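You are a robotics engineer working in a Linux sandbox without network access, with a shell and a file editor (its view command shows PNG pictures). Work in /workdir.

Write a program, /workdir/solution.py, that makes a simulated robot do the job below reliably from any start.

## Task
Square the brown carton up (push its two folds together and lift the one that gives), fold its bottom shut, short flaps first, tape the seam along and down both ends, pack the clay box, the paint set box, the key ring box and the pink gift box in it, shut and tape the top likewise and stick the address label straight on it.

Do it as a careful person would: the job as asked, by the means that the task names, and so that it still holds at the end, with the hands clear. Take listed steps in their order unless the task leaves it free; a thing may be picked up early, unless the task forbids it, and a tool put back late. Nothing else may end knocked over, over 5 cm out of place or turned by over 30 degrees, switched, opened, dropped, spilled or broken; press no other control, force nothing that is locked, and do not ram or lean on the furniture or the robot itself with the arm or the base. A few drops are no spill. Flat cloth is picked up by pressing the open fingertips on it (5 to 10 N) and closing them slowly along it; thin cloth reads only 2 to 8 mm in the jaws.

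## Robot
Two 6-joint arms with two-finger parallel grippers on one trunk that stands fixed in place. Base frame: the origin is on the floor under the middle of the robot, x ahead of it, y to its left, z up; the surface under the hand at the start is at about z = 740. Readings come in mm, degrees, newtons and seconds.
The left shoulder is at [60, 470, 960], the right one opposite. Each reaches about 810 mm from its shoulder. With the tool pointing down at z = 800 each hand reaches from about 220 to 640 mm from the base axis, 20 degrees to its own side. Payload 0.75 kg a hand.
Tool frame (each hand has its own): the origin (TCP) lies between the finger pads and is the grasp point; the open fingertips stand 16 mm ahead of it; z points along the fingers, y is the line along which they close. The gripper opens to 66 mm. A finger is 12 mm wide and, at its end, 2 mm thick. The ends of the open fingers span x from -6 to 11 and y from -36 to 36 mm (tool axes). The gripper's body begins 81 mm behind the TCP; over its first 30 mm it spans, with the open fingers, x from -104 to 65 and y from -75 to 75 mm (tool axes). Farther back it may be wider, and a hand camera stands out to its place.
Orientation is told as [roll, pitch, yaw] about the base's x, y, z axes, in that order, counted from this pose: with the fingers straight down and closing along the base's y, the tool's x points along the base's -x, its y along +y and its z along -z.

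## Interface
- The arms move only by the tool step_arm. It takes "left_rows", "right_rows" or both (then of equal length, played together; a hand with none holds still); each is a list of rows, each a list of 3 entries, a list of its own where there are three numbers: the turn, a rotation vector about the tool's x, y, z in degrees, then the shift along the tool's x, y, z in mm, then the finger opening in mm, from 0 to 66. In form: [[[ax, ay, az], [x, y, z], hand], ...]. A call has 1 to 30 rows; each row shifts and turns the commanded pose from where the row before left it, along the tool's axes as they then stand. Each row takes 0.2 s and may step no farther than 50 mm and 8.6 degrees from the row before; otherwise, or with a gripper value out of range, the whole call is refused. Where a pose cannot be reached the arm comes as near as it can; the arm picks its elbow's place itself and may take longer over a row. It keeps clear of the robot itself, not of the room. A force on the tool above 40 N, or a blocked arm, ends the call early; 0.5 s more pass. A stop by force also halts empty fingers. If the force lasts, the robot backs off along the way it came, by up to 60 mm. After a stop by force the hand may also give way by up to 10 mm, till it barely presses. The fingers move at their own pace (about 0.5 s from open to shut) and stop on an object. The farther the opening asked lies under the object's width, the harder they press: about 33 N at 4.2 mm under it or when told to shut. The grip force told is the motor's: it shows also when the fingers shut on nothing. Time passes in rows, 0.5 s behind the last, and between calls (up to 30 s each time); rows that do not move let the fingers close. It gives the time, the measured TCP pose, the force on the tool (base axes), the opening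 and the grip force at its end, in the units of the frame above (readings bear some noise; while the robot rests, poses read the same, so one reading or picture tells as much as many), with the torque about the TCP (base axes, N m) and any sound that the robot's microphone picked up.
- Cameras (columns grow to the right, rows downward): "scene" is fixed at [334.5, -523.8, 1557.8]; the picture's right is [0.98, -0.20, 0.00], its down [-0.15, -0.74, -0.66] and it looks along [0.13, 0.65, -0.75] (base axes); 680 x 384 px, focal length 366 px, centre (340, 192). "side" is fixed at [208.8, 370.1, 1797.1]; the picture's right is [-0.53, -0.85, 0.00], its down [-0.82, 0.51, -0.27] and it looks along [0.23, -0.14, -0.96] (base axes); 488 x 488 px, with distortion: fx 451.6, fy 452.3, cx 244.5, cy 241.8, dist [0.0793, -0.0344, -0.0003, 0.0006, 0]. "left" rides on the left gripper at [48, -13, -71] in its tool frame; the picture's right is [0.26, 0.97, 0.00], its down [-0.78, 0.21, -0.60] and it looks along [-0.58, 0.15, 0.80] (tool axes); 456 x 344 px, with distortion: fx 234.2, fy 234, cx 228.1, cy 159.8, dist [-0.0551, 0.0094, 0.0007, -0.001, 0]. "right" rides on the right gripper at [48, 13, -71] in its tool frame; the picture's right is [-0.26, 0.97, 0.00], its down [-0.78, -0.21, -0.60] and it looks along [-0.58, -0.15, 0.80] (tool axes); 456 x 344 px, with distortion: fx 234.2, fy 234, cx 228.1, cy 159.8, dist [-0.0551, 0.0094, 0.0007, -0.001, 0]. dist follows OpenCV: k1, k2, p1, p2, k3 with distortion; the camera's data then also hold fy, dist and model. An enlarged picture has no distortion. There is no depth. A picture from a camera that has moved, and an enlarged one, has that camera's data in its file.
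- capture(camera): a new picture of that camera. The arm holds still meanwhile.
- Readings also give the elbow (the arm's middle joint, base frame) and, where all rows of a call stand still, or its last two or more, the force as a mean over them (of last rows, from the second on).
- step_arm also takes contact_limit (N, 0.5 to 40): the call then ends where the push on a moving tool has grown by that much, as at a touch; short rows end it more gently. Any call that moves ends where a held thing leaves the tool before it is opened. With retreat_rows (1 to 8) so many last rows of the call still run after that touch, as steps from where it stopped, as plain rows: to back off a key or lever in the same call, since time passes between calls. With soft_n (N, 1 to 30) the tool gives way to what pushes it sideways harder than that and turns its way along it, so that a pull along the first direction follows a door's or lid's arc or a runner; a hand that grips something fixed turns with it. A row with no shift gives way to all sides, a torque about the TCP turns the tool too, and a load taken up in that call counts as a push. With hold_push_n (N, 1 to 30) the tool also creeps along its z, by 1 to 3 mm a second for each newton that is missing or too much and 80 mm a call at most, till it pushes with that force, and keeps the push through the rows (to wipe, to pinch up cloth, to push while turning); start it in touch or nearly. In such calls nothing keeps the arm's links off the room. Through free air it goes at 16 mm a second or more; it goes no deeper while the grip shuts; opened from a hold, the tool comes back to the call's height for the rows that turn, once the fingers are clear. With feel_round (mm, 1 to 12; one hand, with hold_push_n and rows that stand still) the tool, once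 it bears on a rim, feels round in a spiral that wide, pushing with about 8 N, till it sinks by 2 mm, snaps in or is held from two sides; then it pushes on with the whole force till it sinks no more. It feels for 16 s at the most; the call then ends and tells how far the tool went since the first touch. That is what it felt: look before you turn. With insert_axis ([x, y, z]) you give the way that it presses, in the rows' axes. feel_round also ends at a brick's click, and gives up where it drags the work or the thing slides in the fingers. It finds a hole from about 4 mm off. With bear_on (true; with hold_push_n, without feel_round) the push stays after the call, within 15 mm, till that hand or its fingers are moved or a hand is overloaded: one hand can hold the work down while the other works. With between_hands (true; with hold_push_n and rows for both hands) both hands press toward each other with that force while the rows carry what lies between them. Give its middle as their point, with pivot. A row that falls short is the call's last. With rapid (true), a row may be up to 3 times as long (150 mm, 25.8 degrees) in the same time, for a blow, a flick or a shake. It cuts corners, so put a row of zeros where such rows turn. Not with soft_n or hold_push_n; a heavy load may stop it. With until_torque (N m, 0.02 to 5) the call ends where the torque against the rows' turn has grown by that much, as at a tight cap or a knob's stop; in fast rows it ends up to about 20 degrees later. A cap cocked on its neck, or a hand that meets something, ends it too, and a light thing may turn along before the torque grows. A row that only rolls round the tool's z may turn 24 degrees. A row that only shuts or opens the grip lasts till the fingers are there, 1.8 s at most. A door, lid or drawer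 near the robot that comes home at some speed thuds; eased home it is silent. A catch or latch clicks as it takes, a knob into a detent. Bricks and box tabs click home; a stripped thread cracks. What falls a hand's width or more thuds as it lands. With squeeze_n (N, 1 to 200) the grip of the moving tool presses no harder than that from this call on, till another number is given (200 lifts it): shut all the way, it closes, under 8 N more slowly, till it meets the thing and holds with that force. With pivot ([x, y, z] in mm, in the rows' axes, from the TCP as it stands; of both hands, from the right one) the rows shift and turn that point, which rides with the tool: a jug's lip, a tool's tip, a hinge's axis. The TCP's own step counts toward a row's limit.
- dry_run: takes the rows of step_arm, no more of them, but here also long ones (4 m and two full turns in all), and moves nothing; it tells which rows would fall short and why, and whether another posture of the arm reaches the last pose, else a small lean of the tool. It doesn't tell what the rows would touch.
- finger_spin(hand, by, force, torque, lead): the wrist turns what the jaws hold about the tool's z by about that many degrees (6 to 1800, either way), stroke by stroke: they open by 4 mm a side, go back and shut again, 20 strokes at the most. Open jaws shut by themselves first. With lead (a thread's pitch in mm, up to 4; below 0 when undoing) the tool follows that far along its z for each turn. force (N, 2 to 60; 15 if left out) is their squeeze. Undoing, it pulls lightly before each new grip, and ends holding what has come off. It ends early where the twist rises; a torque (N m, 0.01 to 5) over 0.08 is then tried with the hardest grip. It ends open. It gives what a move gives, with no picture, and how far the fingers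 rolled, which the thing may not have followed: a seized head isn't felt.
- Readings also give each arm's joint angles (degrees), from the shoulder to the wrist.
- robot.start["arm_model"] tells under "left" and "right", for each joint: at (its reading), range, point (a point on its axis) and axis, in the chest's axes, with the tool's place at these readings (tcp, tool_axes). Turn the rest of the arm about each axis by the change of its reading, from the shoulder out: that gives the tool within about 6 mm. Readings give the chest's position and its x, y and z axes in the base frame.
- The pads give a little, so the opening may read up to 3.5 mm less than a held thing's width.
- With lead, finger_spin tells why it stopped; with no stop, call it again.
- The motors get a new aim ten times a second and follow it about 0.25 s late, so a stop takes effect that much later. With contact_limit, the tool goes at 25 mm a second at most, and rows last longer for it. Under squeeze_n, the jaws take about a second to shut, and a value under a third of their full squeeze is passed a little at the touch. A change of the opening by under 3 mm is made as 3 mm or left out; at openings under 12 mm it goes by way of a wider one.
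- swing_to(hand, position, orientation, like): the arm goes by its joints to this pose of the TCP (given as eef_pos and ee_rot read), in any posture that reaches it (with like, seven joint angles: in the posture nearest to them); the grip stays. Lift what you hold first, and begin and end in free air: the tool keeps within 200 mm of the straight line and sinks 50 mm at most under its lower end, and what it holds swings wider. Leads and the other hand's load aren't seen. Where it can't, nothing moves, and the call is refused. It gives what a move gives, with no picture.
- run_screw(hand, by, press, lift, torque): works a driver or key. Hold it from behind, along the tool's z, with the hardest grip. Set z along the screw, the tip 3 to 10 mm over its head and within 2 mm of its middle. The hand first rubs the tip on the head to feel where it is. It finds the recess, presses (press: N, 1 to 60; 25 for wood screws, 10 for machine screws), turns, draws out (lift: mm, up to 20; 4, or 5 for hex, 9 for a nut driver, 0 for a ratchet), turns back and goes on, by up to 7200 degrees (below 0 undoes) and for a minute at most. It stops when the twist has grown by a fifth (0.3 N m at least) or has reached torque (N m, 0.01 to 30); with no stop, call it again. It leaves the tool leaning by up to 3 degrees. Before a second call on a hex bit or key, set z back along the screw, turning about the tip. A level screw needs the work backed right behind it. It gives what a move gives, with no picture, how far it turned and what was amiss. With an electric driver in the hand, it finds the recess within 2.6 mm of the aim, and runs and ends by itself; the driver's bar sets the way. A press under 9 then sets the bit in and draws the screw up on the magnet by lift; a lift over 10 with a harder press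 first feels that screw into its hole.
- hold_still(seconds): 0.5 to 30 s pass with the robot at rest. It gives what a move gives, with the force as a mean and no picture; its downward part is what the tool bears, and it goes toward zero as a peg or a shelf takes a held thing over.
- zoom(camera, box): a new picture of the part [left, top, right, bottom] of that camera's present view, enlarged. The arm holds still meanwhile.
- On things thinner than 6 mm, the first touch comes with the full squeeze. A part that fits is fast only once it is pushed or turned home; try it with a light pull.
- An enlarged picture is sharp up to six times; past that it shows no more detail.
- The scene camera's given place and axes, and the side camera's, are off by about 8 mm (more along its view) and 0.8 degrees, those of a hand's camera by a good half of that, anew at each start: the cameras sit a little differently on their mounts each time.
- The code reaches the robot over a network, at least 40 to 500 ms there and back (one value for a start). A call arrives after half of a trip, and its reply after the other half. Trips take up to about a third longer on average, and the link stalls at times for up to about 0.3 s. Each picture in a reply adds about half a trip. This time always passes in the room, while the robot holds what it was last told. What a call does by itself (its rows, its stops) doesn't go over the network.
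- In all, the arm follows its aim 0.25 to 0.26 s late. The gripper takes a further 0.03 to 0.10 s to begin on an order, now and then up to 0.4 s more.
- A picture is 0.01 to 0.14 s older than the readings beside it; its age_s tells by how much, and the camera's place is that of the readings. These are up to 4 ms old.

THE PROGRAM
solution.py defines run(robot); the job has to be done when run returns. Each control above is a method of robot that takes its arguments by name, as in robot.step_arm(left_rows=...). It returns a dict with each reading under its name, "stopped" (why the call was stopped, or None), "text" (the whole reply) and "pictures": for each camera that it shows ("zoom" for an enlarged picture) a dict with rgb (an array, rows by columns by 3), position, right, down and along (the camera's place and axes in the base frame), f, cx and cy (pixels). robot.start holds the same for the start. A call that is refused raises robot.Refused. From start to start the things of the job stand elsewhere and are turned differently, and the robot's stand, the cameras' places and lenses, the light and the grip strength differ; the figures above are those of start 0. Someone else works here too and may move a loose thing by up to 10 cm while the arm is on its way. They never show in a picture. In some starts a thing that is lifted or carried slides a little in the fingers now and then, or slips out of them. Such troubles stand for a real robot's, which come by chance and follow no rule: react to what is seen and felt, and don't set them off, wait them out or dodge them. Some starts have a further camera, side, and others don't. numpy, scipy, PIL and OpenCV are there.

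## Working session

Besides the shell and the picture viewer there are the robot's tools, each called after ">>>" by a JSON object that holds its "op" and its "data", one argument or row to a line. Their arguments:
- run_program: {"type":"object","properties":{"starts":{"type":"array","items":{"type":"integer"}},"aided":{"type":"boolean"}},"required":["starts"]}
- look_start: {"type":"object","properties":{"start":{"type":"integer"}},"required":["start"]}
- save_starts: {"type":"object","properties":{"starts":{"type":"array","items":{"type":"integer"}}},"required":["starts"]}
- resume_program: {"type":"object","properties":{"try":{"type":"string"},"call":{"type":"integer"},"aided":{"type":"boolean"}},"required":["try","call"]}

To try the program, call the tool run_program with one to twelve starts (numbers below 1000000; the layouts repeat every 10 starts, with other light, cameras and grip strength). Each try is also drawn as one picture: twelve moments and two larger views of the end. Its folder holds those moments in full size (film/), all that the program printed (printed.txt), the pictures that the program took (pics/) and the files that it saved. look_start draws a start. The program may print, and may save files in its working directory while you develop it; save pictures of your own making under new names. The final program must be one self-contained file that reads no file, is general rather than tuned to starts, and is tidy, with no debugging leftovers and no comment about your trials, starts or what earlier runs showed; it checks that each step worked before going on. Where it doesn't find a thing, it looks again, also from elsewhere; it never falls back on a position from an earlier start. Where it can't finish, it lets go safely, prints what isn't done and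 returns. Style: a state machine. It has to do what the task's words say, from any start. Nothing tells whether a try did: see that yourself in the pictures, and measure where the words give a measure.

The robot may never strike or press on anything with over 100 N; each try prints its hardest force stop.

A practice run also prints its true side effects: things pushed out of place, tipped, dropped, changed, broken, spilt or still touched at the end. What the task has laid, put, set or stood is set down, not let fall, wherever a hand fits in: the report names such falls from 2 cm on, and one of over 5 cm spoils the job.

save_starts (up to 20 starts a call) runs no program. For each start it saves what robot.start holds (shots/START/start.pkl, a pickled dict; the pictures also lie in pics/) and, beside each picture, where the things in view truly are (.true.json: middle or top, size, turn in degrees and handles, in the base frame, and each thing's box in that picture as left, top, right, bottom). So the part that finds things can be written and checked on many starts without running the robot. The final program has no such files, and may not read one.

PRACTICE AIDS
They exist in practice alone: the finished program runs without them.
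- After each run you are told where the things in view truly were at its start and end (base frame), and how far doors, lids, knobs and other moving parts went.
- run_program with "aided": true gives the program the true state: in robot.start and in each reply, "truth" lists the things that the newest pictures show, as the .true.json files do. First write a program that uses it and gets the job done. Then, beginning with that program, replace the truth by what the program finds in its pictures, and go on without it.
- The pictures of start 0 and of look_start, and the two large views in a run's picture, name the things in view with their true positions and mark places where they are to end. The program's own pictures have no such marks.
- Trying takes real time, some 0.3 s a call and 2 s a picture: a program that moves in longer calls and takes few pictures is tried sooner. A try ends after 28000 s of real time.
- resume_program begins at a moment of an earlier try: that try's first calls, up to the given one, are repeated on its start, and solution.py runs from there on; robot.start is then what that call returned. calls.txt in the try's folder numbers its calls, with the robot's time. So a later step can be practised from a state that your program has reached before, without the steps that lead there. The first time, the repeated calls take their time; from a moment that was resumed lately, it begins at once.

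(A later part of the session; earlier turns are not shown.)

>>> {"op": "run_program", "data": {
  "starts": [30,31,32,33,34,35,36,37,38,39],
  "aided": true
}}

```text
start 30: the program ran to its end; ended at 1049 s after 533 calls; force stops 0; side effects: none; picture: runs/102_start30/film.png
truly, at the start (base frame, mm): brown carton middle [430.0, 100.0, 742.0], turned -90.0 degrees; clay box middle [523.0, 544.0, 765.0], turned 8.0 degrees; brown carton inside top [385.0, 100.0, 818.0], turned -90.0 degrees; paint set box middle [530.0, 464.0, 763.0], turned 1.0 degrees; key ring box middle [538.0, 384.0, 761.0], turned 11.0 degrees; pink gift box middle [546.0, 305.0, 767.0], turned -2.0 degrees; address label middle [469.0, -250.0, 815.0], turned -90.0 degrees; brown carton back bottom flap middle [341.0, -50.0, 751.0], turned to 0.0 degrees (shut 90.0, open 0.0); order ware board middle [529.0, 424.0, 744.0], turned 5.0 degrees; brown carton front bottom flap middle [341.0, 100.0, 742.0], turned to 0.0 degrees (shut 90.0, open 0.0); brown carton left bottom flap middle [345.0, 135.0, 748.0], turned to 0.0 degrees (shut 90.0, open 0.0); brown carton back wall middle [430.0, -50.0, 751.0], turned to 178.0 degrees (shut 90.0, open 0.0); brown carton left wall middle [430.0, 135.0, 748.0], turned to 2.0 degrees (shut 90.0, open 0.0); brown carton back top flap middle [519.0, -50.0, 751.0], turned to 0.0 degrees (shut 90.0, open 0.0); brown carton front top flap middle [519.0, 100.0, 742.0], turned to 0.0 degrees (shut 90.0, open 0.0); brown carton left top flap middle [515.0, 135.0, 748.0], turned to 0.0 degrees (shut 90.0, open 0.0)
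truly, at the end (base frame, mm): brown carton middle [377.0, -95.0, 792.0], turned 139.0 degrees; address label middle [416.0, -52.0, 845.0], turned -131.0 degrees; brown carton front top flap middle [402.0, -66.0, 843.0], turned to 90.5 degrees (shut 90.0, open 0.0); brown carton back top flap middle [447.0, -3.0, 843.0], turned to 90.6 degrees (shut 90.0, open 0.0); brown carton left top flap middle [480.0, -84.0, 831.0], turned to 101.7 degrees (shut 90.0, open 0.0); brown carton right top flap middle [369.0, 15.0, 832.0], turned to 101.2 degrees (shut 90.0, open 0.0); brown carton left wall middle [509.0, -107.0, 792.0], turned to 87.5 degrees (shut 90.0, open 0.0); brown carton back wall middle [472.0, 26.0, 792.0], turned to 92.5 degrees (shut 90.0, open 0.0); brown carton right wall middle [339.0, 38.0, 792.0], turned to 87.5 degrees (shut 90.0, open 0.0); label feeder middle [495.0, -250.0, 777.0], turned -90.0 degrees; red tape gun middle [455.0, -406.0, 769.0], turned -2.0 degrees
truly, parts that move: brown carton back bottom flap turns from 90 (shut) to 0 (open) degrees: 0 at the start, -4.1 to 90.7 on the way, 90 at the end; brown carton front bottom flap turns from 90 (shut) to 0 (open) degrees: 0 at the start, 0 to 90.7 on the way, 90 at the end; brown carton left bottom flap turns from 90 (shut) to 0 (open) degrees: 0 at the start, -0.4 to 172 on the way, 89.7 at the end; brown carton back wall turns from 90 (shut) to 0 (open) degrees: 178 at the start, 69.4 to 178 on the way, 92.5 at the end; brown carton left wall turns from 90 (shut) to 0 (open) degrees: 2 at the start, 2 to 110.6 on the way, 87.5 at the end; brown carton back top flap turns from 90 (shut) to 0 (open) degrees: 0 at the start, -113.5 to 90.7 on the way, 90.6 at the end; brown carton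 front top flap turns from 90 (shut) to 0 (open) degrees: 0 at the start, -120.9 to 90.6 on the way, 90.5 at the end; brown carton left top flap turns from 90 (shut) to 0 (open) degrees: 0 at the start, 0 to 172 on the way, 101.7 at the end
All done.
ended in press_label

start 31: the program ran to its end; ended at 1067 s after 508 calls; force stops 0; side effects: none; picture: runs/102_start31/film.png
truly, at the start (base frame, mm): brown carton middle [430.0, 100.0, 742.0], turned -90.0 degrees; clay box middle [464.0, 557.0, 765.0], turned -4.0 degrees; brown carton inside top [385.0, 100.0, 818.0], turned -90.0 degrees; paint set box middle [453.0, 478.0, 763.0], turned -11.0 degrees; key ring box middle [443.0, 399.0, 761.0], turned -1.0 degrees; pink gift box middle [433.0, 319.0, 767.0], turned -14.0 degrees; address label middle [469.0, -250.0, 815.0], turned -90.0 degrees; brown carton back bottom flap middle [341.0, -50.0, 751.0], turned to 0.0 degrees (shut 90.0, open 0.0); brown carton front bottom flap middle [341.0, 100.0, 742.0], turned to 0.0 degrees (shut 90.0, open 0.0); brown carton left bottom flap middle [345.0, 135.0, 748.0], turned to 0.0 degrees (shut 90.0, open 0.0); brown carton back wall middle [430.0, -50.0, 751.0], turned to 178.0 degrees (shut 90.0, open 0.0); brown carton left wall middle [430.0, 135.0, 748.0], turned to 2.0 degrees (shut 90.0, open 0.0); brown carton back top flap middle [519.0, -50.0, 751.0], turned to 0.0 degrees (shut 90.0, open 0.0); brown carton front top flap middle [519.0, 100.0, 742.0], turned to 0.0 degrees (shut 90.0, open 0.0); brown carton left top flap middle [515.0, 135.0, 748.0], turned to 0.0 degrees (shut 90.0, open 0.0); order ware board middle [443.0, 439.0, 744.0], turned -7.0 degrees
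truly, at the end (base frame, mm): brown carton middle [375.0, -94.0, 792.0], turned 140.0 degrees; address label middle [415.0, -48.0, 845.0], turned -131.0 degrees; brown carton front top flap middle [400.0, -65.0, 843.0], turned to 90.5 degrees (shut 90.0, open 0.0); brown carton back top flap middle [445.0, -3.0, 843.0], turned to 90.6 degrees (shut 90.0, open 0.0); brown carton left top flap middle [478.0, -83.0, 831.0], turned to 101.9 degrees (shut 90.0, open 0.0); brown carton right top flap middle [366.0, 15.0, 831.0], turned to 101.9 degrees (shut 90.0, open 0.0); brown carton left wall middle [507.0, -106.0, 792.0], turned to 87.5 degrees (shut 90.0, open 0.0); brown carton back wall middle [470.0, 27.0, 792.0], turned to 92.5 degrees (shut 90.0, open 0.0); brown carton right wall middle [337.0, 39.0, 792.0], turned to 87.5 degrees (shut 90.0, open 0.0); label feeder middle [495.0, -250.0, 777.0], turned -90.0 degrees; red tape gun middle [453.0, -408.0, 769.0], turned -1.0 degrees
truly, parts that move: brown carton back bottom flap turns from 90 (shut) to 0 (open) degrees: 0 at the start, -3.3 to 90.9 on the way, 90 at the end; brown carton front bottom flap turns from 90 (shut) to 0 (open) degrees: 0 at the start, 0 to 91 on the way, 90 at the end; brown carton left bottom flap turns from 90 (shut) to 0 (open) degrees: 0 at the start, -0.5 to 172 on the way, 89.7 at the end; brown carton back wall turns from 90 (shut) to 0 (open) degrees: 178 at the start, 71.1 to 178 on the way, 92.5 at the end; brown carton left wall turns from 90 (shut) to 0 (open) degrees: 2 at the start, 2 to 108.9 on the way, 87.5 at the end; brown carton back top flap turns from 90 (shut) to 0 (open) degrees: 0 at the start, -114 to 90.7 on the way, 90.6 at the end; brown carton front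 top flap turns from 90 (shut) to 0 (open) degrees: 0 at the start, -118.3 to 90.6 on the way, 90.5 at the end; brown carton left top flap turns from 90 (shut) to 0 (open) degrees: 0 at the start, 0 to 172 on the way, 101.9 at the end
All done.
ended in press_label

start 32: the program ran to its end; ended at 1257 s after 610 calls; force stops 2, the hardest at 40 N; side effects: none; picture: runs/102_start32/film.png
truly, at the start (base frame, mm): brown carton middle [448.0, 87.0, 742.0], turned -97.0 degrees; clay box middle [449.0, 291.0, 765.0], turned 175.0 degrees; brown carton inside top [404.0, 92.0, 818.0], turned -97.0 degrees; paint set box middle [460.0, 370.0, 763.0], turned 168.0 degrees; key ring box middle [471.0, 449.0, 761.0], turned 178.0 degrees; pink gift box middle [482.0, 529.0, 767.0], turned 165.0 degrees; address label middle [481.0, -255.0, 815.0], turned -96.0 degrees; order ware board middle [470.0, 409.0, 744.0], turned 172.0 degrees; red tape gun middle [456.0, -429.0, 769.0], turned 2.0 degrees; brown carton left bottom flap middle [368.0, 132.0, 748.0], turned to 0.0 degrees (shut 90.0, open 0.0); brown carton left wall middle [452.0, 122.0, 748.0], turned to 2.0 degrees (shut 90.0, open 0.0); brown carton front bottom flap middle [360.0, 98.0, 742.0], turned to 0.0 degrees (shut 90.0, open 0.0); orange t-shirt middle [694.0, -658.0, 772.0], its own corners (two of the hem, then the upper outer ends) [[690.0, -579.0, 741.0], [698.0, -651.0, 741.0], [596.0, -707.0, 741.0], [771.0, -603.0, 741.0]], the middle of its top edge [672.0, -742.0, 745.0], 21% lying open; brown carton left top flap middle [537.0, 111.0, 748.0], turned to 0.0 degrees (shut 90.0, open 0.0); brown carton front top flap middle [536.0, 76.0, 742.0], turned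 to 0.0 degrees (shut 90.0, open 0.0); carton leaflet middle [772.0, 353.0, 873.0], turned -97.0 degrees
truly, at the end (base frame, mm): brown carton middle [376.0, -98.0, 792.0], turned 140.0 degrees; address label middle [415.0, -56.0, 845.0], turned -129.0 degrees; brown carton front top flap middle [401.0, -69.0, 843.0], turned to 90.5 degrees (shut 90.0, open 0.0); brown carton back top flap middle [446.0, -5.0, 843.0], turned to 90.6 degrees (shut 90.0, open 0.0); brown carton left top flap middle [479.0, -86.0, 831.0], turned to 101.7 degrees (shut 90.0, open 0.0); brown carton right top flap middle [367.0, 12.0, 831.0], turned to 102.4 degrees (shut 90.0, open 0.0); brown carton left wall middle [509.0, -109.0, 792.0], turned to 87.5 degrees (shut 90.0, open 0.0); brown carton back wall middle [470.0, 24.0, 792.0], turned to 92.5 degrees (shut 90.0, open 0.0); brown carton right wall middle [337.0, 35.0, 792.0], turned to 87.5 degrees (shut 90.0, open 0.0); label feeder middle [507.0, -258.0, 777.0], turned -96.0 degrees; red tape gun middle [455.0, -434.0, 769.0], turned -6.0 degrees
truly, parts that move: brown carton left bottom flap turns from 90 (shut) to 0 (open) degrees: 0 at the start, -1 to 172 on the way, 89.7 at the end; brown carton left wall turns from 90 (shut) to 0 (open) degrees: 2 at the start, 2 to 109.1 on the way, 87.5 at the end; brown carton front bottom flap turns from 90 (shut) to 0 (open) degrees: 0 at the start, -2 to 90.6 on the way, 90 at the end; brown carton left top flap turns from 90 (shut) to 0 (open) degrees: 0 at the start, -0.2 to 172 on the way, 101.7 at the end; brown carton front top flap turns from 90 (shut) to 0 (open) degrees: 0 at the start, -118.4 to 90.6 on the way, 90.5 at the end; door lever turns from 0 (shut)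 to 40 (open) degrees: -0 at the start, -0 to -0 on the way, -0 at the end; brown carton back bottom flap turns from 90 (shut) to 0 (open) degrees: 0 at the start, -3 to 90.7 on the way, 90 at the end; brown carton back wall turns from 90 (shut) to 0 (open) degrees: 178 at the start, 70.9 to 178 on the way, 92.5 at the end
square: stopped in row 8 (left hand): the force on the tool passed its limit at 40 N (the readings are from after the stop); the commanded pose is now the measured one
square: the walls did not part
square: stopped in row 8 (left hand): the force on the tool passed its limit at 40 N (the readings are from after the stop); the commanded pose is now the measured one
All done.
ended in press_label

start 33: the program ran to its end; ended at 1093 s after 535 calls; force stops 1, the hardest at 40 N; side effects: none; picture: runs/102_start33/film.png
truly, at the start (base frame, mm): clay box middle [466.0, 301.0, 765.0], turned -167.0 degrees; brown carton inside top [417.0, 118.0, 818.0], turned -106.0 degrees; paint set box middle [453.0, 380.0, 763.0], turned -174.0 degrees; key ring box middle [439.0, 458.0, 761.0], turned -164.0 degrees; pink gift box middle [425.0, 537.0, 767.0], turned -177.0 degrees; address label middle [423.0, -260.0, 815.0], turned -94.0 degrees; red tape gun middle [457.0, -412.0, 769.0], turned -2.0 degrees; orange t-shirt middle [694.0, -658.0, 772.0], its own corners (two of the hem, then the upper outer ends) [[690.0, -579.0, 741.0], [698.0, -651.0, 741.0], [596.0, -707.0, 741.0], [771.0, -603.0, 741.0]], the middle of its top edge [672.0, -742.0, 745.0], 21% lying open; brown carton left bottom flap middle [387.0, 162.0, 748.0], turned to 0.0 degrees (shut 90.0, open 0.0); order ware board middle [450.0, 420.0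, 744.0], turned -170.0 degrees; label feeder middle [449.0, -262.0, 777.0], turned -94.0 degrees; brown carton front bottom flap middle [374.0, 129.0, 742.0], turned to 0.0 degrees (shut 90.0, open 0.0); brown carton left wall middle [469.0, 139.0, 748.0], turned to 2.0 degrees (shut 90.0, open 0.0); brown carton left top flap middle [551.0, 117.0, 748.0], turned to 0.0 degrees (shut 90.0, open 0.0); door lever middle [89.0, 671.0, 1021.0], turned to -0.0 degrees (shut 0.0, open 40.0)
truly, at the end (base frame, mm): brown carton middle [383.0, -104.0, 792.0], turned 140.0 degrees; address label middle [423.0, -64.0, 845.0], turned -130.0 degrees; brown carton front top flap middle [408.0, -75.0, 843.0], turned to 90.5 degrees (shut 90.0, open 0.0); brown carton back top flap middle [453.0, -12.0, 843.0], turned to 90.7 degrees (shut 90.0, open 0.0); brown carton left top flap middle [486.0, -92.0, 831.0], turned to 101.9 degrees (shut 90.0, open 0.0); brown carton right top flap middle [374.0, 6.0, 830.0], turned to 103.6 degrees (shut 90.0, open 0.0); brown carton left wall middle [516.0, -115.0, 792.0], turned to 87.5 degrees (shut 90.0, open 0.0); brown carton back wall middle [477.0, 18.0, 792.0], turned to 92.5 degrees (shut 90.0, open 0.0); brown carton right wall middle [345.0, 29.0, 792.0], turned to 87.5 degrees (shut 90.0, open 0.0); label feeder middle [449.0, -262.0, 777.0], turned -94.0 degrees; red tape gun middle [456.0, -413.0, 769.0], turned -2.0 degrees
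truly, parts that move: brown carton left bottom flap turns from 90 (shut) to 0 (open) degrees: 0 at the start, -0.6 to 172 on the way, 89.7 at the end; brown carton front bottom flap turns from 90 (shut) to 0 (open) degrees: 0 at the start, -0.1 to 90.6 on the way, 90 at the end; brown carton left wall turns from 90 (shut) to 0 (open) degrees: 2 at the start, 2 to 109.9 on the way, 87.5 at the end; brown carton left top flap turns from 90 (shut) to 0 (open) degrees: 0 at the start, -0.2 to 172 on the way, 101.9 at the end; door lever turns from 0 (shut) to 40 (open) degrees: -0 at the start, -0 to -0 on the way, -0 at the end; brown carton back bottom flap turns from 90 (shut) to 0 (open) degrees: 0 at the start, -3.9 to 90.7 on the way, 90 at the end; brown carton front top flap turns from 90 (shut) to 0 (open) degrees: 0 at the start, -120.1 to 90.7 on the way, 90.5 at the end; brown carton back wall turns from 90 (shut) to 0 (open) degrees: 178 at the start, 70.1 to 178 on the way, 92.5 at the end
square: stopped in row 7 (left hand): the force on the tool passed its limit at 40 N (the readings are from after the stop); the commanded pose is now the measured one
All done.
ended in press_label

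start 34: the program ran to its end; ended at 978 s after 484 calls; force stops 0; side effects: ca gun is still touched; ca gun does not stay where it was left; picture: runs/102_start34/film.png
truly, at the start (base frame, mm): brown carton middle [430.0, 100.0, 742.0], turned -90.0 degrees; clay box middle [341.0, 411.0, 765.0], turned 111.0 degrees; brown carton inside top [385.0, 100.0, 818.0], turned -90.0 degrees; paint set box middle [417.0, 436.0, 763.0], turned 104.0 degrees; key ring box middle [493.0, 461.0, 761.0], turned 114.0 degrees; pink gift box middle [568.0, 487.0, 767.0], turned 101.0 degrees; address label middle [469.0, -250.0, 815.0], turned -90.0 degrees; brown carton back bottom flap middle [341.0, -50.0, 751.0], turned to 0.0 degrees (shut 90.0, open 0.0); brown carton front bottom flap middle [341.0, 100.0, 742.0], turned to 0.0 degrees (shut 90.0, open 0.0); brown carton left bottom flap middle [345.0, 135.0, 748.0], turned to 0.0 degrees (shut 90.0, open 0.0); order ware board middle [456.0, 444.0, 744.0], turned 108.0 degrees; brown carton back wall middle [430.0, -50.0, 751.0], turned to 178.0 degrees (shut 90.0, open 0.0); brown carton left wall middle [430.0, 135.0, 748.0], turned to 2.0 degrees (shut 90.0, open 0.0); brown carton right wall middle [430.0, -85.0, 744.0], turned to 2.0 degrees (shut 90.0, open 0.0); brown carton back top flap middle [519.0, -50.0, 751.0], turned to 0.0 degrees (shut 90.0, open 0.0); brown carton front top flap middle [519.0, 100.0, 742.0], turned to 0.0 degrees (shut 90.0, open 0.0)
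truly, at the end (base frame, mm): brown carton middle [372.0, -83.0, 792.0], turned 141.0 degrees; pink gift box middle [434.0, 4.0, 797.0], turned 50.0 degrees; address label middle [469.0, -250.0, 815.0], turned -90.0 degrees; red tape gun middle [551.0, -456.0, 911.0], turned 32.0 degrees; label feeder middle [495.0, -250.0, 777.0], turned -90.0 degrees; door lever middle [89.0, 671.0, 1021.0], turned to -0.0 degrees (shut 0.0, open 40.0); order ware board middle [456.0, 444.0, 744.0], turned 108.0 degrees; brown carton left wall middle [505.0, -91.0, 792.0], turned to 87.4 degrees (shut 90.0, open 0.0); brown carton left top flap middle [474.0, -69.0, 832.0], turned to 101.4 degrees (shut 90.0, open 0.0); brown carton front top flap middle [396.0, -53.0, 843.0], turned to 90.6 degrees (shut 90.0, open 0.0)
truly, parts that move: brown carton back bottom flap turns from 90 (shut) to 0 (open) degrees: 0 at the start, -2.9 to 90.7 on the way, 90 at the end; brown carton front bottom flap turns from 90 (shut) to 0 (open) degrees: 0 at the start, 0 to 90.6 on the way, 90 at the end; brown carton left bottom flap turns from 90 (shut) to 0 (open) degrees: 0 at the start, -0.2 to 172 on the way, 89.7 at the end; brown carton back wall turns from 90 (shut) to 0 (open) degrees: 178 at the start, 72.4 to 178 on the way, 92.6 at the end; brown carton left wall turns from 90 (shut) to 0 (open) degrees: 2 at the start, 2 to 107.7 on the way, 87.4 at the end; brown carton right wall turns from 90 (shut) to 0 (open) degrees: 2 at the start, 2 to 107.7 on the way, 87.4 at the end; brown carton back top flap turns from 90 (shut) to 0 (open) degrees: 0 at the start, -112.3 to 90.7 on the way, 90.7 at the end; brown carton front top flap turns from 90 (shut) to 0 (open) degrees: 0 at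 the start, -119.5 to 90.7 on the way, 90.6 at the end
tape_last_end: out of reach
return_gun: the right hand cannot reach [ 399. -415.  779.]
return_gun: the right hand cannot reach [ 399. -415.  779.]
return_gun: the right hand cannot reach [ 399. -415.  779.]
ended in recover

start 35: the program ran to its end; ended at 826 s after 425 calls; force stops 4, the hardest at 40 N; side effects: carton back top is still touched; carton front top is still touched; ca gun is still touched; picture: runs/102_start35/film.png
truly, at the start (base frame, mm): brown carton middle [480.0, 100.0, 742.0], turned -90.0 degrees; clay box middle [462.0, 573.0, 765.0], turned 0.0 degrees; brown carton inside top [435.0, 100.0, 818.0], turned -90.0 degrees; paint set box middle [458.0, 494.0, 763.0], turned -7.0 degrees; key ring box middle [454.0, 414.0, 761.0], turned 3.0 degrees; pink gift box middle [451.0, 334.0, 767.0], turned -10.0 degrees; address label middle [519.0, -250.0, 815.0], turned -90.0 degrees; brown carton back bottom flap middle [391.0, -50.0, 751.0], turned to 0.0 degrees (shut 90.0, open 0.0); brown carton back wall middle [480.0, -50.0, 751.0], turned to 178.0 degrees (shut 90.0, open 0.0); brown carton front bottom flap middle [391.0, 100.0, 742.0], turned to 0.0 degrees (shut 90.0, open 0.0); brown carton left bottom flap middle [395.0, 135.0, 748.0], turned to 0.0 degrees (shut 90.0, open 0.0); order ware board middle [451.0, 454.0, 744.0], turned -3.0 degrees; brown carton left wall middle [480.0, 135.0, 748.0], turned to 2.0 degrees (shut 90.0, open 0.0); brown carton back top flap middle [569.0, -50.0, 751.0], turned to 0.0 degrees (shut 90.0, open 0.0); brown carton front top flap middle [569.0, 100.0, 742.0], turned to 0.0 degrees (shut 90.0, open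 0.0); brown carton left top flap middle [565.0, 135.0, 748.0], turned to 0.0 degrees (shut 90.0, open 0.0)
truly, at the end (base frame, mm): brown carton middle [404.0, -96.0, 792.0], turned 140.0 degrees; address label middle [519.0, -250.0, 815.0], turned -90.0 degrees; brown carton right top flap middle [395.0, 14.0, 831.0], turned to 101.7 degrees (shut 90.0, open 0.0); brown carton back top flap middle [474.0, -4.0, 849.0], turned to 80.4 degrees (shut 90.0, open 0.0); brown carton front top flap middle [429.0, -67.0, 846.0], turned to 85.4 degrees (shut 90.0, open 0.0); red tape gun middle [687.0, -239.0, 838.0], turned 134.0 degrees; brown carton right wall middle [366.0, 37.0, 792.0], turned to 87.4 degrees (shut 90.0, open 0.0); brown carton back wall middle [498.0, 25.0, 792.0], turned to 92.6 degrees (shut 90.0, open 0.0); brown carton left top flap middle [507.0, -85.0, 831.0], turned to 102.0 degrees (shut 90.0, open 0.0); brown carton left bottom flap middle [506.0, -84.0, 745.0], turned to 89.7 degrees (shut 90.0, open 0.0); brown carton left wall middle [537.0, -108.0, 792.0], turned to 87.4 degrees (shut 90.0, open 0.0); label feeder middle [545.0, -250.0, 777.0], turned -90.0 degrees; orange t-shirt middle [744.0, -658.0, 772.0], its own corners (two of the hem, then the upper outer ends) [[739.0, -579.0, 741.0], [748.0, -651.0, 741.0], [646.0, -708.0, 741.0], [821.0, -604.0, 741.0]], the middle of its top edge [722.0, -742.0, 745.0], 21% lying open
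truly, parts that move: brown carton back bottom flap turns from 90 (shut) to 0 (open) degrees: 0 at the start, -2.7 to 91 on the way, 90 at the end; brown carton back wall turns from 90 (shut) to 0 (open) degrees: 178 at the start, 68.1 to 178 on the way, 92.6 at the end; brown carton front bottom flap turns from 90 (shut) to 0 (open) degrees: 0 at the start, -0.6 to 91 on the way, 90 at the end; brown carton left bottom flap turns from 90 (shut) to 0 (open) degrees: 0 at the start, 0 to 172 on the way, 89.7 at the end; brown carton left wall turns from 90 (shut) to 0 (open) degrees: 2 at the start, 2 to 111.9 on the way, 87.4 at the end; brown carton back top flap turns from 90 (shut) to 0 (open) degrees: 0 at the start, -112.6 to 90.6 on the way, 80.4 at the end; brown carton front top flap turns from 90 (shut) to 0 (open) degrees: 0 at the start, -118.6 to 90.6 on the way, 85.4 at the end; brown carton left top flap turns from 90 (shut) to 0 (open) degrees: 0 at the start, 0 to 172 on the way, 102 at the end
tape_first_end: stopped in row 4 (right hand): the force on the tool passed its limit at 40 N (the readings are from after the stop); the commanded pose is now the measured one
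recover: stopped in row 4 (right hand): the force on the tool passed its limit at 40 N (the readings are from after the stop); the commanded pose is now the measured one
recover: stopped in row 4 (right hand): the force on the tool passed its limit at 40 N (the readings are from after the stop); the commanded pose is now the measured one
recover: stopped in row 4 (right hand): the force on the tool passed its limit at 40 N (the readings are from after the stop); the commanded pose is now the measured one
ended in recover

start 36: the program ran to its end; ended at 342 s after 177 calls; force stops 4, the hardest at 45 N; side effects: none; picture: runs/102_start36/film.png
truly, at the start (base frame, mm): brown carton middle [430.0, 100.0, 742.0], turned -90.0 degrees; clay box middle [433.0, 285.0, 765.0], turned 179.0 degrees; brown carton inside top [385.0, 100.0, 818.0], turned -90.0 degrees; paint set box middle [439.0, 364.0, 763.0], turned 172.0 degrees; key ring box middle [445.0, 444.0, 761.0], turned -178.0 degrees; pink gift box middle [451.0, 524.0, 767.0], turned 169.0 degrees; address label middle [469.0, -250.0, 815.0], turned -90.0 degrees; order ware board middle [447.0, 404.0, 744.0], turned 176.0 degrees; brown carton back bottom flap middle [341.0, -50.0, 751.0], turned to 0.0 degrees (shut 90.0, open 0.0); brown carton back wall middle [430.0, -50.0, 751.0], turned to 178.0 degrees (shut 90.0, open 0.0); brown carton front bottom flap middle [341.0, 100.0, 742.0], turned to 0.0 degrees (shut 90.0, open 0.0); brown carton left bottom flap middle [345.0, 135.0, 748.0], turned to 0.0 degrees (shut 90.0, open 0.0); door lever middle [89.0, 671.0, 1021.0], turned to -0.0 degrees (shut 0.0, open 40.0); brown carton left wall middle [430.0, 135.0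, 748.0], turned to 2.0 degrees (shut 90.0, open 0.0); brown carton back top flap middle [519.0, -50.0, 751.0], turned to 0.0 degrees (shut 90.0, open 0.0); brown carton front top flap middle [519.0, 100.0, 742.0], turned to 0.0 degrees (shut 90.0, open 0.0)
truly, at the end (base frame, mm): brown carton middle [369.0, 127.0, 742.0], turned -94.0 degrees; clay box middle [436.0, 283.0, 765.0], turned 179.0 degrees; brown carton inside top [324.0, 130.0, 818.0], turned -94.0 degrees; paint set box middle [441.0, 363.0, 763.0], turned 172.0 degrees; key ring box middle [446.0, 443.0, 761.0], turned -178.0 degrees; pink gift box middle [451.0, 523.0, 767.0], turned 169.0 degrees; address label middle [469.0, -250.0, 815.0], turned -90.0 degrees; brown carton right bottom flap middle [270.0, -50.0, 755.0], turned to 0.6 degrees (shut 90.0, open 0.0); brown carton left wall middle [372.0, 163.0, 759.0], turned to 10.1 degrees (shut 90.0, open 0.0); brown carton back wall middle [357.0, -21.0, 772.0], turned to 169.9 degrees (shut 90.0, open 0.0); brown carton left bottom flap middle [287.0, 170.0, 759.0], turned to -0.1 degrees (shut 90.0, open 0.0); brown carton back bottom flap middle [269.0, -14.0, 772.0], turned to 0.0 degrees (shut 90.0, open 0.0); brown carton right top flap middle [439.0, -63.0, 755.0], turned to 0.6 degrees (shut 90.0, open 0.0); brown carton front bottom flap middle [280.0, 133.0, 742.0], turned to 0.9 degrees (shut 90.0, open 0.0); brown carton left top flap middle [456.0, 157.0, 758.0], turned to 0.4 degrees (shut 90.0, open 0.0); brown carton back top flap middle [446.0, -27.0, 772.0], turned to 0.2 degrees (shut 90.0, open 0.0)
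truly, parts that move: brown carton back bottom flap turns from 90 (shut) to 0 (open) degrees: 0 at the start, 0 to 0 on the way, 0 at the end; brown carton back wall turns from 90 (shut) to 0 (open) degrees: 178 at the start, 145.9 to 178 on the way, 169.9 at the end; brown carton front bottom flap turns from 90 (shut) to 0 (open) degrees: 0 at the start, 0 to 0.9 on the way, 0.9 at the end; brown carton left bottom flap turns from 90 (shut) to 0 (open) degrees: 0 at the start, -0.1 to 0 on the way, -0.1 at the end; door lever turns from 0 (shut) to 40 (open) degrees: -0 at the start, -0 to -0 on the way, -0 at the end; brown carton left wall turns from 90 (shut) to 0 (open) degrees: 2 at the start, 2 to 34.1 on the way, 10.1 at the end; brown carton back top flap turns from 90 (shut) to 0 (open) degrees: 0 at the start, 0 to 0.2 on the way, 0.2 at the end; brown carton front top flap turns from 90 (shut) to 0 (open) degrees: 0 at the start, 0 to 0.3 on the way, 0.3 at the end
square: stopped in row 7 (left hand): the force on the tool passed its limit at 40 N (the readings are from after the stop); the commanded pose is now the measured one
square: stopped in row 1 (left hand): the force on the tool passed its limit at 41 N (the readings are from after the stop); the commanded pose is now the measured one
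square: stopped in row 1 (left hand): the force on the tool passed its limit at 45 N (the readings are from after the stop); the commanded pose is now the measured one
square: stopped in row 1 (left hand): the force on the tool passed its limit at 40 N (the readings are from after the stop); the commanded pose is now the measured one
ended in recover

start 37: the program ran to its end; ended at 1154 s after 499 calls; force stops 0; side effects: ca gun is still touched; ca gun does not stay where it was left; picture: runs/102_start37/film.png
truly, at the start (base frame, mm): brown carton middle [449.0, 87.0, 742.0], turned -80.0 degrees; clay box middle [425.0, 521.0, 765.0], turned 31.0 degrees; brown carton inside top [405.0, 80.0, 818.0], turned -80.0 degrees; paint set box middle [463.0, 450.0, 763.0], turned 24.0 degrees; key ring box middle [502.0, 380.0, 761.0], turned 34.0 degrees; pink gift box middle [540.0, 310.0, 767.0], turned 21.0 degrees; address label middle [440.0, -253.0, 815.0], turned -91.0 degrees; brown carton back bottom flap middle [388.0, -76.0, 751.0], turned to 0.0 degrees (shut 90.0, open 0.0); brown carton front bottom flap middle [362.0, 72.0, 742.0], turned to 0.0 degrees (shut 90.0, open 0.0); order ware board middle [478.0, 413.0, 744.0], turned 28.0 degrees; brown carton left bottom flap middle [359.0, 107.0, 748.0], turned to 0.0 degrees (shut 90.0, open 0.0); brown carton back wall middle [475.0, -60.0, 751.0], turned to 178.0 degrees (shut 90.0, open 0.0); brown carton left wall middle [443.0, 122.0, 748.0], turned to 2.0 degrees (shut 90.0, open 0.0); brown carton left top flap middle [527.0, 137.0, 748.0], turned to 0.0 degrees (shut 90.0, open 0.0); label feeder middle [466.0, -253.0, 777.0], turned -91.0 degrees; brown carton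 back top flap middle [563.0, -45.0, 751.0], turned to 0.0 degrees (shut 90.0, open 0.0)
truly, at the end (base frame, mm): brown carton middle [376.0, -88.0, 792.0], turned 141.0 degrees; address label middle [440.0, -253.0, 815.0], turned -91.0 degrees; red tape gun middle [564.0, -469.0, 909.0], turned 33.0 degrees; label feeder middle [466.0, -253.0, 777.0], turned -91.0 degrees; door lever middle [89.0, 671.0, 1021.0], turned to -0.0 degrees (shut 0.0, open 40.0); order ware board middle [478.0, 413.0, 744.0], turned 28.0 degrees; brown carton left wall middle [509.0, -97.0, 792.0], turned to 87.5 degrees (shut 90.0, open 0.0); brown carton left top flap middle [479.0, -74.0, 831.0], turned to 101.9 degrees (shut 90.0, open 0.0)
truly, parts that move: brown carton back bottom flap turns from 90 (shut) to 0 (open) degrees: 0 at the start, -2.6 to 91 on the way, 90 at the end; brown carton front bottom flap turns from 90 (shut) to 0 (open) degrees: 0 at the start, -1.6 to 91 on the way, 90 at the end; brown carton left bottom flap turns from 90 (shut) to 0 (open) degrees: 0 at the start, -1 to 172 on the way, 89.7 at the end; brown carton back wall turns from 90 (shut) to 0 (open) degrees: 178 at the start, 70.6 to 178 on the way, 92.5 at the end; brown carton left wall turns from 90 (shut) to 0 (open) degrees: 2 at the start, 2 to 109.4 on the way, 87.5 at the end; brown carton left top flap turns from 90 (shut) to 0 (open) degrees: 0 at the start, 0 to 172 on the way, 101.9 at the end; brown carton back top flap turns from 90 (shut) to 0 (open) degrees: 0 at the start, -113.1 to 90.7 on the way, 90.7 at the end; brown carton front top flap turns from 90 (shut) to 0 (open) degrees: 0 at the start, -117.5 to 90.6 on the way, 90.5 at the end
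tape_last_end: out of reach
return_gun: the right hand cannot reach [ 420. -430.  764.]
return_gun: the right hand cannot reach [ 420. -430.  764.]
return_gun: the right hand cannot reach [ 420. -430.  764.]
ended in recover

start 38: the program ran to its end; ended at 1300 s after 605 calls; force stops 1, the hardest at 40 N; side effects: none; picture: runs/102_start38/film.png
truly, at the start (base frame, mm): brown carton middle [380.0, 100.0, 742.0], turned -90.0 degrees; clay box middle [383.0, 292.0, 765.0], turned 176.0 degrees; brown carton inside top [335.0, 100.0, 818.0], turned -90.0 degrees; paint set box middle [392.0, 372.0, 763.0], turned 169.0 degrees; key ring box middle [402.0, 451.0, 761.0], turned 179.0 degrees; pink gift box middle [412.0, 531.0, 767.0], turned 166.0 degrees; address label middle [419.0, -250.0, 815.0], turned -90.0 degrees; brown carton back wall middle [380.0, -50.0, 751.0], turned to 178.0 degrees (shut 90.0, open 0.0); brown carton back bottom flap middle [291.0, -50.0, 751.0], turned to 0.0 degrees (shut 90.0, open 0.0); brown carton right wall middle [380.0, -85.0, 744.0], turned to 2.0 degrees (shut 90.0, open 0.0); brown carton right bottom flap middle [295.0, -85.0, 744.0], turned to -0.0 degrees (shut 90.0, open 0.0); brown carton back top flap middle [469.0, -50.0, 751.0], turned to 0.0 degrees (shut 90.0, open 0.0); brown carton front bottom flap middle [291.0, 100.0, 742.0], turned to 0.0 degrees (shut 90.0, open 0.0); brown carton left wall middle [380.0, 135.0, 748.0], turned to 2.0 degrees (shut 90.0, open 0.0); brown carton left bottom flap middle [295.0, 135.0, 748.0], turned to 0.0 degrees (shut 90.0, open 0.0); order ware board middle [402.0, 411.0, 744.0], turned 173.0 degrees
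truly, at the end (base frame, mm): brown carton middle [370.0, -95.0, 792.0], turned 140.0 degrees; address label middle [410.0, -51.0, 845.0], turned -130.0 degrees; brown carton front top flap middle [395.0, -66.0, 843.0], turned to 90.4 degrees (shut 90.0, open 0.0); brown carton back top flap middle [439.0, -2.0, 843.0], turned to 90.6 degrees (shut 90.0, open 0.0); brown carton left top flap middle [473.0, -82.0, 832.0], turned to 101.0 degrees (shut 90.0, open 0.0); brown carton right top flap middle [360.0, 15.0, 832.0], turned to 101.1 degrees (shut 90.0, open 0.0); brown carton left wall middle [503.0, -105.0, 792.0], turned to 87.4 degrees (shut 90.0, open 0.0); brown carton back wall middle [463.0, 27.0, 792.0], turned to 92.6 degrees (shut 90.0, open 0.0); brown carton right wall middle [331.0, 37.0, 792.0], turned to 87.4 degrees (shut 90.0, open 0.0); label feeder middle [445.0, -250.0, 777.0], turned -90.0 degrees; red tape gun middle [403.0, -405.0, 769.0], turned -2.0 degrees
truly, parts that move: brown carton back wall turns from 90 (shut) to 0 (open) degrees: 178 at the start, 72.9 to 178 on the way, 92.6 at the end; brown carton back bottom flap turns from 90 (shut) to 0 (open) degrees: 0 at the start, -1.5 to 90.7 on the way, 90 at the end; brown carton right wall turns from 90 (shut) to 0 (open) degrees: 2 at the start, 2 to 107.1 on the way, 87.4 at the end; brown carton right bottom flap turns from 90 (shut) to 0 (open) degrees: -0 at the start, -0 to 172 on the way, 89.7 at the end; brown carton back top flap turns from 90 (shut) to 0 (open) degrees: 0 at the start, -109.7 to 90.7 on the way, 90.6 at the end; brown carton front bottom flap turns from 90 (shut) to 0 (open) degrees: 0 at the start, -1.5 to 90.6 on the way, 90 at the end; brown carton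 left wall turns from 90 (shut) to 0 (open) degrees: 2 at the start, 2 to 107.1 on the way, 87.4 at the end; brown carton left bottom flap turns from 90 (shut) to 0 (open) degrees: 0 at the start, -0.9 to 172 on the way, 89.7 at the end
square: stopped in row 6 (left hand): the force on the tool passed its limit at 40 N (the readings are from after the stop); the commanded pose is now the measured one
square: the walls did not part
All done.
ended in press_label

start 39: the program ran to its end; ended at 1059 s after 517 calls; force stops 0; side effects: none; picture: runs/102_start39/film.png
truly, at the start (base frame, mm): brown carton middle [430.0, 100.0, 742.0], turned -90.0 degrees; clay box middle [344.0, 476.0, 765.0], turned 67.0 degrees; brown carton inside top [385.0, 100.0, 818.0], turned -90.0 degrees; paint set box middle [415.0, 441.0, 763.0], turned 60.0 degrees; key ring box middle [487.0, 406.0, 761.0], turned 70.0 degrees; pink gift box middle [559.0, 370.0, 767.0], turned 57.0 degrees; address label middle [469.0, -250.0, 815.0], turned -90.0 degrees; brown carton back bottom flap middle [341.0, -50.0, 751.0], turned to 0.0 degrees (shut 90.0, open 0.0); brown carton back wall middle [430.0, -50.0, 751.0], turned to 178.0 degrees (shut 90.0, open 0.0); brown carton front bottom flap middle [341.0, 100.0, 742.0], turned to 0.0 degrees (shut 90.0, open 0.0); brown carton left bottom flap middle [345.0, 135.0, 748.0], turned to 0.0 degrees (shut 90.0, open 0.0); brown carton left wall middle [430.0, 135.0, 748.0], turned to 2.0 degrees (shut 90.0, open 0.0); brown carton back top flap middle [519.0, -50.0, 751.0], turned to 0.0 degrees (shut 90.0, open 0.0); brown carton front top flap middle [519.0, 100.0, 742.0], turned to 0.0 degrees (shut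 90.0, open 0.0); brown carton left top flap middle [515.0, 135.0, 748.0], turned to 0.0 degrees (shut 90.0, open 0.0); order ware board middle [449.0, 419.0, 744.0], turned 64.0 degrees
truly, at the end (base frame, mm): brown carton middle [376.0, -96.0, 792.0], turned 140.0 degrees; address label middle [414.0, -53.0, 845.0], turned -130.0 degrees; brown carton front top flap middle [401.0, -67.0, 843.0], turned to 90.5 degrees (shut 90.0, open 0.0); brown carton back top flap middle [445.0, -3.0, 843.0], turned to 90.6 degrees (shut 90.0, open 0.0); brown carton left top flap middle [479.0, -84.0, 831.0], turned to 101.7 degrees (shut 90.0, open 0.0); brown carton right top flap middle [367.0, 14.0, 831.0], turned to 102.9 degrees (shut 90.0, open 0.0); brown carton left wall middle [509.0, -106.0, 792.0], turned to 87.5 degrees (shut 90.0, open 0.0); brown carton back wall middle [470.0, 26.0, 792.0], turned to 92.5 degrees (shut 90.0, open 0.0); brown carton right wall middle [337.0, 37.0, 792.0], turned to 87.5 degrees (shut 90.0, open 0.0); label feeder middle [495.0, -250.0, 777.0], turned -90.0 degrees; red tape gun middle [455.0, -408.0, 769.0], turned -5.0 degrees
truly, parts that move: brown carton back bottom flap turns from 90 (shut) to 0 (open) degrees: 0 at the start, -1.2 to 91 on the way, 90 at the end; brown carton back wall turns from 90 (shut) to 0 (open) degrees: 178 at the start, 69.7 to 178 on the way, 92.5 at the end; brown carton front bottom flap turns from 90 (shut) to 0 (open) degrees: 0 at the start, 0 to 91 on the way, 90 at the end; brown carton left bottom flap turns from 90 (shut) to 0 (open) degrees: 0 at the start, -0.7 to 172 on the way, 89.7 at the end; brown carton left wall turns from 90 (shut) to 0 (open) degrees: 2 at the start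, 2 to 110.3 on the way, 87.5 at the end; brown carton back top flap turns from 90 (shut) to 0 (open) degrees: 0 at the start, -114.4 to 90.8 on the way, 90.6 at the end; brown carton front top flap turns from 90 (shut) to 0 (open) degrees: 0 at the start, -119.9 to 90.7 on the way, 90.5 at the end; brown carton left top flap turns from 90 (shut) to 0 (open) degrees: 0 at the start, 0 to 172 on the way, 101.7 at the end
All done.
ended in press_label
```

```bash
cd /workdir/runs
for s in 32 33 36 38; do echo == $s; sed -n '/STATE slide/,/STATE stand_up/p' 102_start$s/log.txt | grep -v NOTE | cut -c1-210 | head -42; done | cut -c1-190 | head -95
```

```text
== 32
62 STATE slide t 125.5 tries 0
68    fit 4 [451.   86.5  82.5   2.7   0.    0.    0.    0. ] doubt [0.2 0.2 0.1 0.2] share 0.95 488
68    truth Bw=178 lw=2
71   L1355 l e[0.2 0.8 0.8] o65.5 F[-6  7 14] q[68 62] r e[-0.7 -0.1  2.6] o65.0 F[ 1 -1 17] q[71 61]
72   L1356 l e[3.5 0.7 1.5] o66.1 F[11 -7  2] q[90 51] r e[ 4.1 -1.4  2.1] o66.1 F[10  7  4] q[86 53]
73   L1357 l e[-0.8  0.4 -0.3] o66.1 F[ 1 -1 -6] q[89 59] r e[-0.2 -0.8 -4.1] o66.1 F[ 0  0 -7] q[84 61]
73 STATE slide t 150.1 tries 0
79    fit 4 [365.   86.1  90.3   2.2   0.    0.    0.    0. ] doubt [0.5 0.3 0.2 0.4] share 0.50 211
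85    fit 8 [365.8  86.2  90.3   1.7   0.    0.    0.    0. ] doubt [0.2 0.2 0.1 0.2] share 0.58 517
85    truth C[362.0, 86.0, 742.0] y-90.0 t0 fbf=0 Bw=178 lw=2
85 STATE square t 163.7 tries 0
88   L1375 l e[-1.8  0.5 -0.8] o0.0 F[-1  1  4] q[127  26] r e[-0.4 -0.4 -0.1] o66.1 F[2 1 4] q[113  31]
89   L1376 l e[-2.3  0.1  2. ] o0.0 F[-10   9  15] q[127  26] r e[ 0.2 -0.7  2.6] o66.1 F[-4 -4 14] q[113  30]
90   L1379 l e[-0.4  1.2 -0.3] o0.0 F[-7  5  6] q[127  26] r e[-1.2 -1.5 -1.9] o66.1 F[-5 -6  4] q[113  31]
91   L1380 l e[-0.6  1.5 -0.4] o0.0 F[-6  6  8] q[127  26] r e[-0.6  0.8 -1.2] o66.1 F[ 1  1 -6] q[113  31]
92   L1380 l e[-0.6 -1.7  0.1] o0.0 F[-4  3  5] q[127  26] r e[2.1 2.1 1.4] o66.1 F[-2 -1 -7] q[112  31]
93   L1380 l e[-1.2 -1.3 -0.4] o0.0 F[-3  1  3] q[127  26] r e[2.2 0.1 0.6] o66.1 F[ 6  6 -8] q[113  31]
94   L1381 l e[-0.8  0.4 -0.2] o0.0 F[-9 10  8] q[126  25] r e[ 0.3 -1.6 -0.3] o66.1 F[-4 -9  4] q[111  31]
95   L1384 l e[-1.  -1.7 -0.4] o0.0 F[ 4 11 -2] q[126  25] r e[-0.8  0.6 -0.9] o66.1 F[ 9 -4 -6] q[112  31]
96   L1386 l e[-2.2 -2.3 -0.6] o0.0 F[ 3 12 -1] q[126  25] r e[-2.1  1.9  1.1] o66.1 F[ 8 -6 -3] q[115  33]
96    table_error [-1.5 -1.1]
97 !! step_arm Stopped stopped in row 8 (left hand): the force on the tool passed its limit at 40 N (the readings are from after the stop); the commanded pose is now the measured one [('l', 
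97   L1404 l e[0. 0. 0.] o0.0 F[1 0 0] q[121  27] r e[0. 0. 0.] o66.1 F[-4 -6  2] q[118  36]
97 FAILED square Stopped('stopped in row 8 (left hand): the force on the tool passed its limit at 40 N (the readings are from after the stop); the commanded pose is now the measured one') 
97 STATE recover t 192.4 tries 0
98   L1847 l e[ 0.6 -4.8  5.3] o17.4 F[0 0 8] q[121  27]
99   L1847 l e[-0.8  1.8 -3.7] o19.7 F[ 5 -1 -9] q[121  28]
100   L1847 l e[-0.5  0.8 -1.6] o19.7 F[ 7 -3 -8] q[123  31]
101   L1847 r e[-0.4  0.5 -0.3] o66.1 F[-2 -4  2] q[118  36]
105 STATE slide t 208.3 tries 0
111    fit 4 [380.4  89.8  87.3   6.6   0.    0.    0.    0. ] doubt [0.5 0.2 0.2 0.4] share 0.57 273
111    truth Bbf=0 lbf=-1 Bw=173 lw=6 fbf=1 Btf=0 ltf=0 ftf=0
114   L1355 l e[-0.5  1.9  1. ] o65.2 F[-4  5 16] q[87 52] r e[-0.4 -0.3  2.5] o65.0 F[ 0  0 17] q[83 55]
115   L1356 l e[4.8 2.6 1.1] o65.8 F[11 -7  2] q[91 50] r e[ 4.3 -0.8  2.5] o65.8 F[8 9 3] q[84 54]
116   L1357 l e[-1.5  1.2 -1.7] o65.8 F[ 0  0 -7] q[90 59] r e[-1.1  0.2 -2.9] o66.1 F[ 1  0 -6] q[83 61]
116 STATE slide t 229.0 tries 0
122    fit 4 [365.2  89.3  89.7   3.3   0.    0.    0.    0. ] doubt [0.6 0.3 0.2 0.5] share 0.48 205
128    fit 8 [365.5  89.4  89.7   3.1   0.    0.    0.    0. ] doubt [0.2 0.2 0.1 0.2] share 0.57 508
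128    truth C[361.0, 89.0, 742.0] y-90.0 t0 Bbf=0 fbf=1 Bw=176 lbf=-1 Btf=0 lw=3 ltf=0
128 STATE square t 242.7 tries 1
131   L1375 l e[-2.1  0.3 -2.3] o0.0 F[-4  2  5] q[127  27] r e[ 0.1 -0.1 -0.6] o66.1 F[1 2 4] q[113  31]
132   L1376 l e[0.6 0.  1.4] o0.0 F[-9 11 20] q[127  26] r e[ 0.1 -0.8  2.4] o66.1 F[-2 -3 13] q[113  29]
== 33
62 STATE slide t 124.0 tries 0
68    fit 4 [458.9 104.9  74.5   2.7   0.    0.    0.    0. ] doubt [0.2 0.2 0.1 0.2] share 0.84 543
68    truth Bw=178 lw=2
71   L1355 l e[-1.3  2.1 -0.8] o65.7 F[-2  2 14] q[72 60] r e[-0.5 -1.1  2.7] o64.9 F[-4 -7 18] q[69 62]
72   L1356 l e[2.7 0.5 0. ] o66.0 F[ 8 -6  1] q[100  46] r e[ 5.  -1.2  3.2] o65.8 F[10  9  4] q[77 58]
73   L1357 l e[-1.2  0.8 -0.5] o66.0 F[ 0  1 -8] q[99 55] r e[ 0.1 -1.9 -1.8] o66.0 F[ 0  1 -7] q[75 66]
73 STATE slide t 148.4 tries 0
79    fit 4 [363.6 122.9  90.4   1.8   0.    0.    0.    0. ] doubt [0.2 0.2 0.1 0.2] share 0.60 336
79    truth C[364.0, 123.0, 742.0] y-90.0 t0 lw=2 fbf=0 Bw=178 ftf=0
79 STATE square t 153.2 tries 0
82   L1375 l e[-4.   1.5 -2.8] o0.0 F[-4  2  5] q[133  28] r e[1.5 0.3 0. ] o66.0 F[1 1 3] q[106  33]
83   L1376 l e[-1.2  1.2  1. ] o0.0 F[-10   9  20] q[132  27] r e[ 1.8 -0.2  3.3] o66.0 F[ 0  0 14] q[107  32]
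84   L1379 l e[-0.1  1.  -0.1] o0.0 F[-8  4  9] q[132  27] r e[ 0.7 -2.4 -0.2] o66.0 F[-7 -7  3] q[107  33]
85   L1380 l e[-0.2  1.1 -0.1] o0.0 F[-7  6  8] q[132  27] r e[-0.5  0.9 -0.9] o66.0 F[-6 -7  3] q[106  33]
86   L1380 l e[-0.2  1.1 -0.1] o0.0 F[-3  5 10] q[132  27] r e[0.2 0.9 1. ] o66.0 F[ 6  7 -5] q[106  33]
87   L1380 l e[-0.7  1.4 -0.8] o0.0 F[-5  7  8] q[132  27] r e[-0.1  0.7  1.4] o66.0 F[ 7  7 -5] q[106  33]
88   L1381 l e[ 0.5  7.1 -0.5] o0.0 F[-8 23 23] q[132  27] r e[-5.2  4.1  0.7] o66.0 F[-4 -6  3] q[105  34]
89   L1384 l e[-2.3 -0.4 -0.4] o0.0 F[ 0 16  3] q[132  26] r e[-5.7  3.8  0.2] o66.0 F[ 9 -4 -4] q[105  34]
90   L1386 l e[-5.4 -3.9 -0.2] o0.0 F[ 0 13  5] q[132  27] r e[-2.9  1.7  0.8] o66.0 F[ 8 -5 -1] q[109  34]
90    table_error [-2.4 -0.5]
91 !! step_arm Stopped stopped in row 7 (left hand): the force on the tool passed its limit at 40 N (the readings are from after the stop); the commanded pose is now the measured one [('l', 
91   L1404 l e[0. 0. 0.] o0.0 F[ 5 -4 -1] q[126  27] r e[0. 0. 0.] o66.0 F[-6 -8  2] q[114  35]
91 FAILED square Stopped('stopped in row 7 (left hand): the force on the tool passed its limit at 40 N (the readings are from after the stop); the commanded pose is now the measured one') 
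91 STATE recover t 177.8 tries 0
92   L1847 l e[ 0.2 -1.8  4.5] o16.5 F[ 0 -2  6] q[127  27]
93   L1847 l e[ 0.3  6.1 -2.2] o19.5 F[ 6 -1 -9] q[127  28]
94   L1847 l e[-0.7  5.  -2.3] o19.7 F[ 7 -3 -7] q[128  31]
95   L1847 r e[-0.8  2.6  0.6] o66.0 F[-3 -6  1] q[113  35]
99 STATE slide t 193.2 tries 0
105    fit 4 [376.4 115.9  87.7   8.1   0.    0.    0.    0. ] doubt [0.2 0.2 0.1 0.2] share 0.54 324
105    truth C[377.0, 116.0, 742.0] y-92.0 t0 Bw=172 lw=7 fbf=0 Btf=0 ltf=0 ftf=0
105 STATE square t 199.1 tries 1
108   L1400 l e[-0.6  2.1 -0.5] o0.0 F[-8  7 15] q[127  29] r e[0.4 0.8 0.1] o66.0 F[2 2 4] q[107  34]
109   L1401 l e[-0.9  1.8 -0.3] o0.0 F[-9  8 12] q[127  30]
110   L1401 l e[-0.1  1.7 -0.7] o0.0 F[-9 10 14] q[127  29]
111   L1401 l e[-0.3  0.9 -0.5] o0.0 F[-8  8 10] q[127  29]
112   L1402 l e[-2.7 -2.  -0.6] o0.0 F[-7 10  7] q[126  29] r e[-1.1 -2.4 -1.4] o66.0 F[ -6 -13   3] q[106  35]
114   L1404 l e[ 8.7  9.  -1.2] o0.0 F[-1 12  6] q[110  33] r e[ 8.  -8.4  1.7] o65.3 F[-10 -16  16] q[101  43]
115   L1405 l e[-1.1 -5.5  2.8] o0.0 F[ 9 -2 -4] q[120  50]
116   L1406 r e[-5.   4.  -5.5] o65.5 F[8 7 2] q[101  42]
117   L1407 r e[1.1 3.8 9.5] o65.5 F[5 3 5] q[110  46]
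118   L1408 r e[-0.9  0.9  0.4] o66.0 F[ 0  1 -6] q[111  55]
== 36
62 STATE slide t 130.8 tries 0
68    fit 4 [430.4 101.5  90.2   2.3   0.    0.    0.    0. ] doubt [0.1 0.2 0.1 0.1] share 0.97 609
68    truth C[430.0, 100.0, 742.0] y-90.0 t0 lw=2 Bw=178
71   L1355 l e[-0.6  1.5  1.6] o65.5 F[-4  5 14] q[80 57] r e[-0.4  0.6  1.9] o65.4 F[-10 -10  17] q[66 64]
72   L1356 l e[ 2.9 -0.1  1.6] o65.9 F[ 9 -7  2] q[97 47] r e[4.  0.3 2.6] o65.9 F[9 6 4] q[85 54]
73   L1357 l e[ 0.4  1.  -1.5] o65.9 F[ 1  0 -6] q[96 56] r e[ 0.5  0.1 -2.2] o65.9 F[ 2  1 -6] q[84 61]
73 STATE slide t 155.6 tries 0
79    fit 4 [348.1 100.9  91.    1.5   0.    0.    0.    0. ] doubt [0.3 0.2 0.1 0.3] share 0.50 298
```

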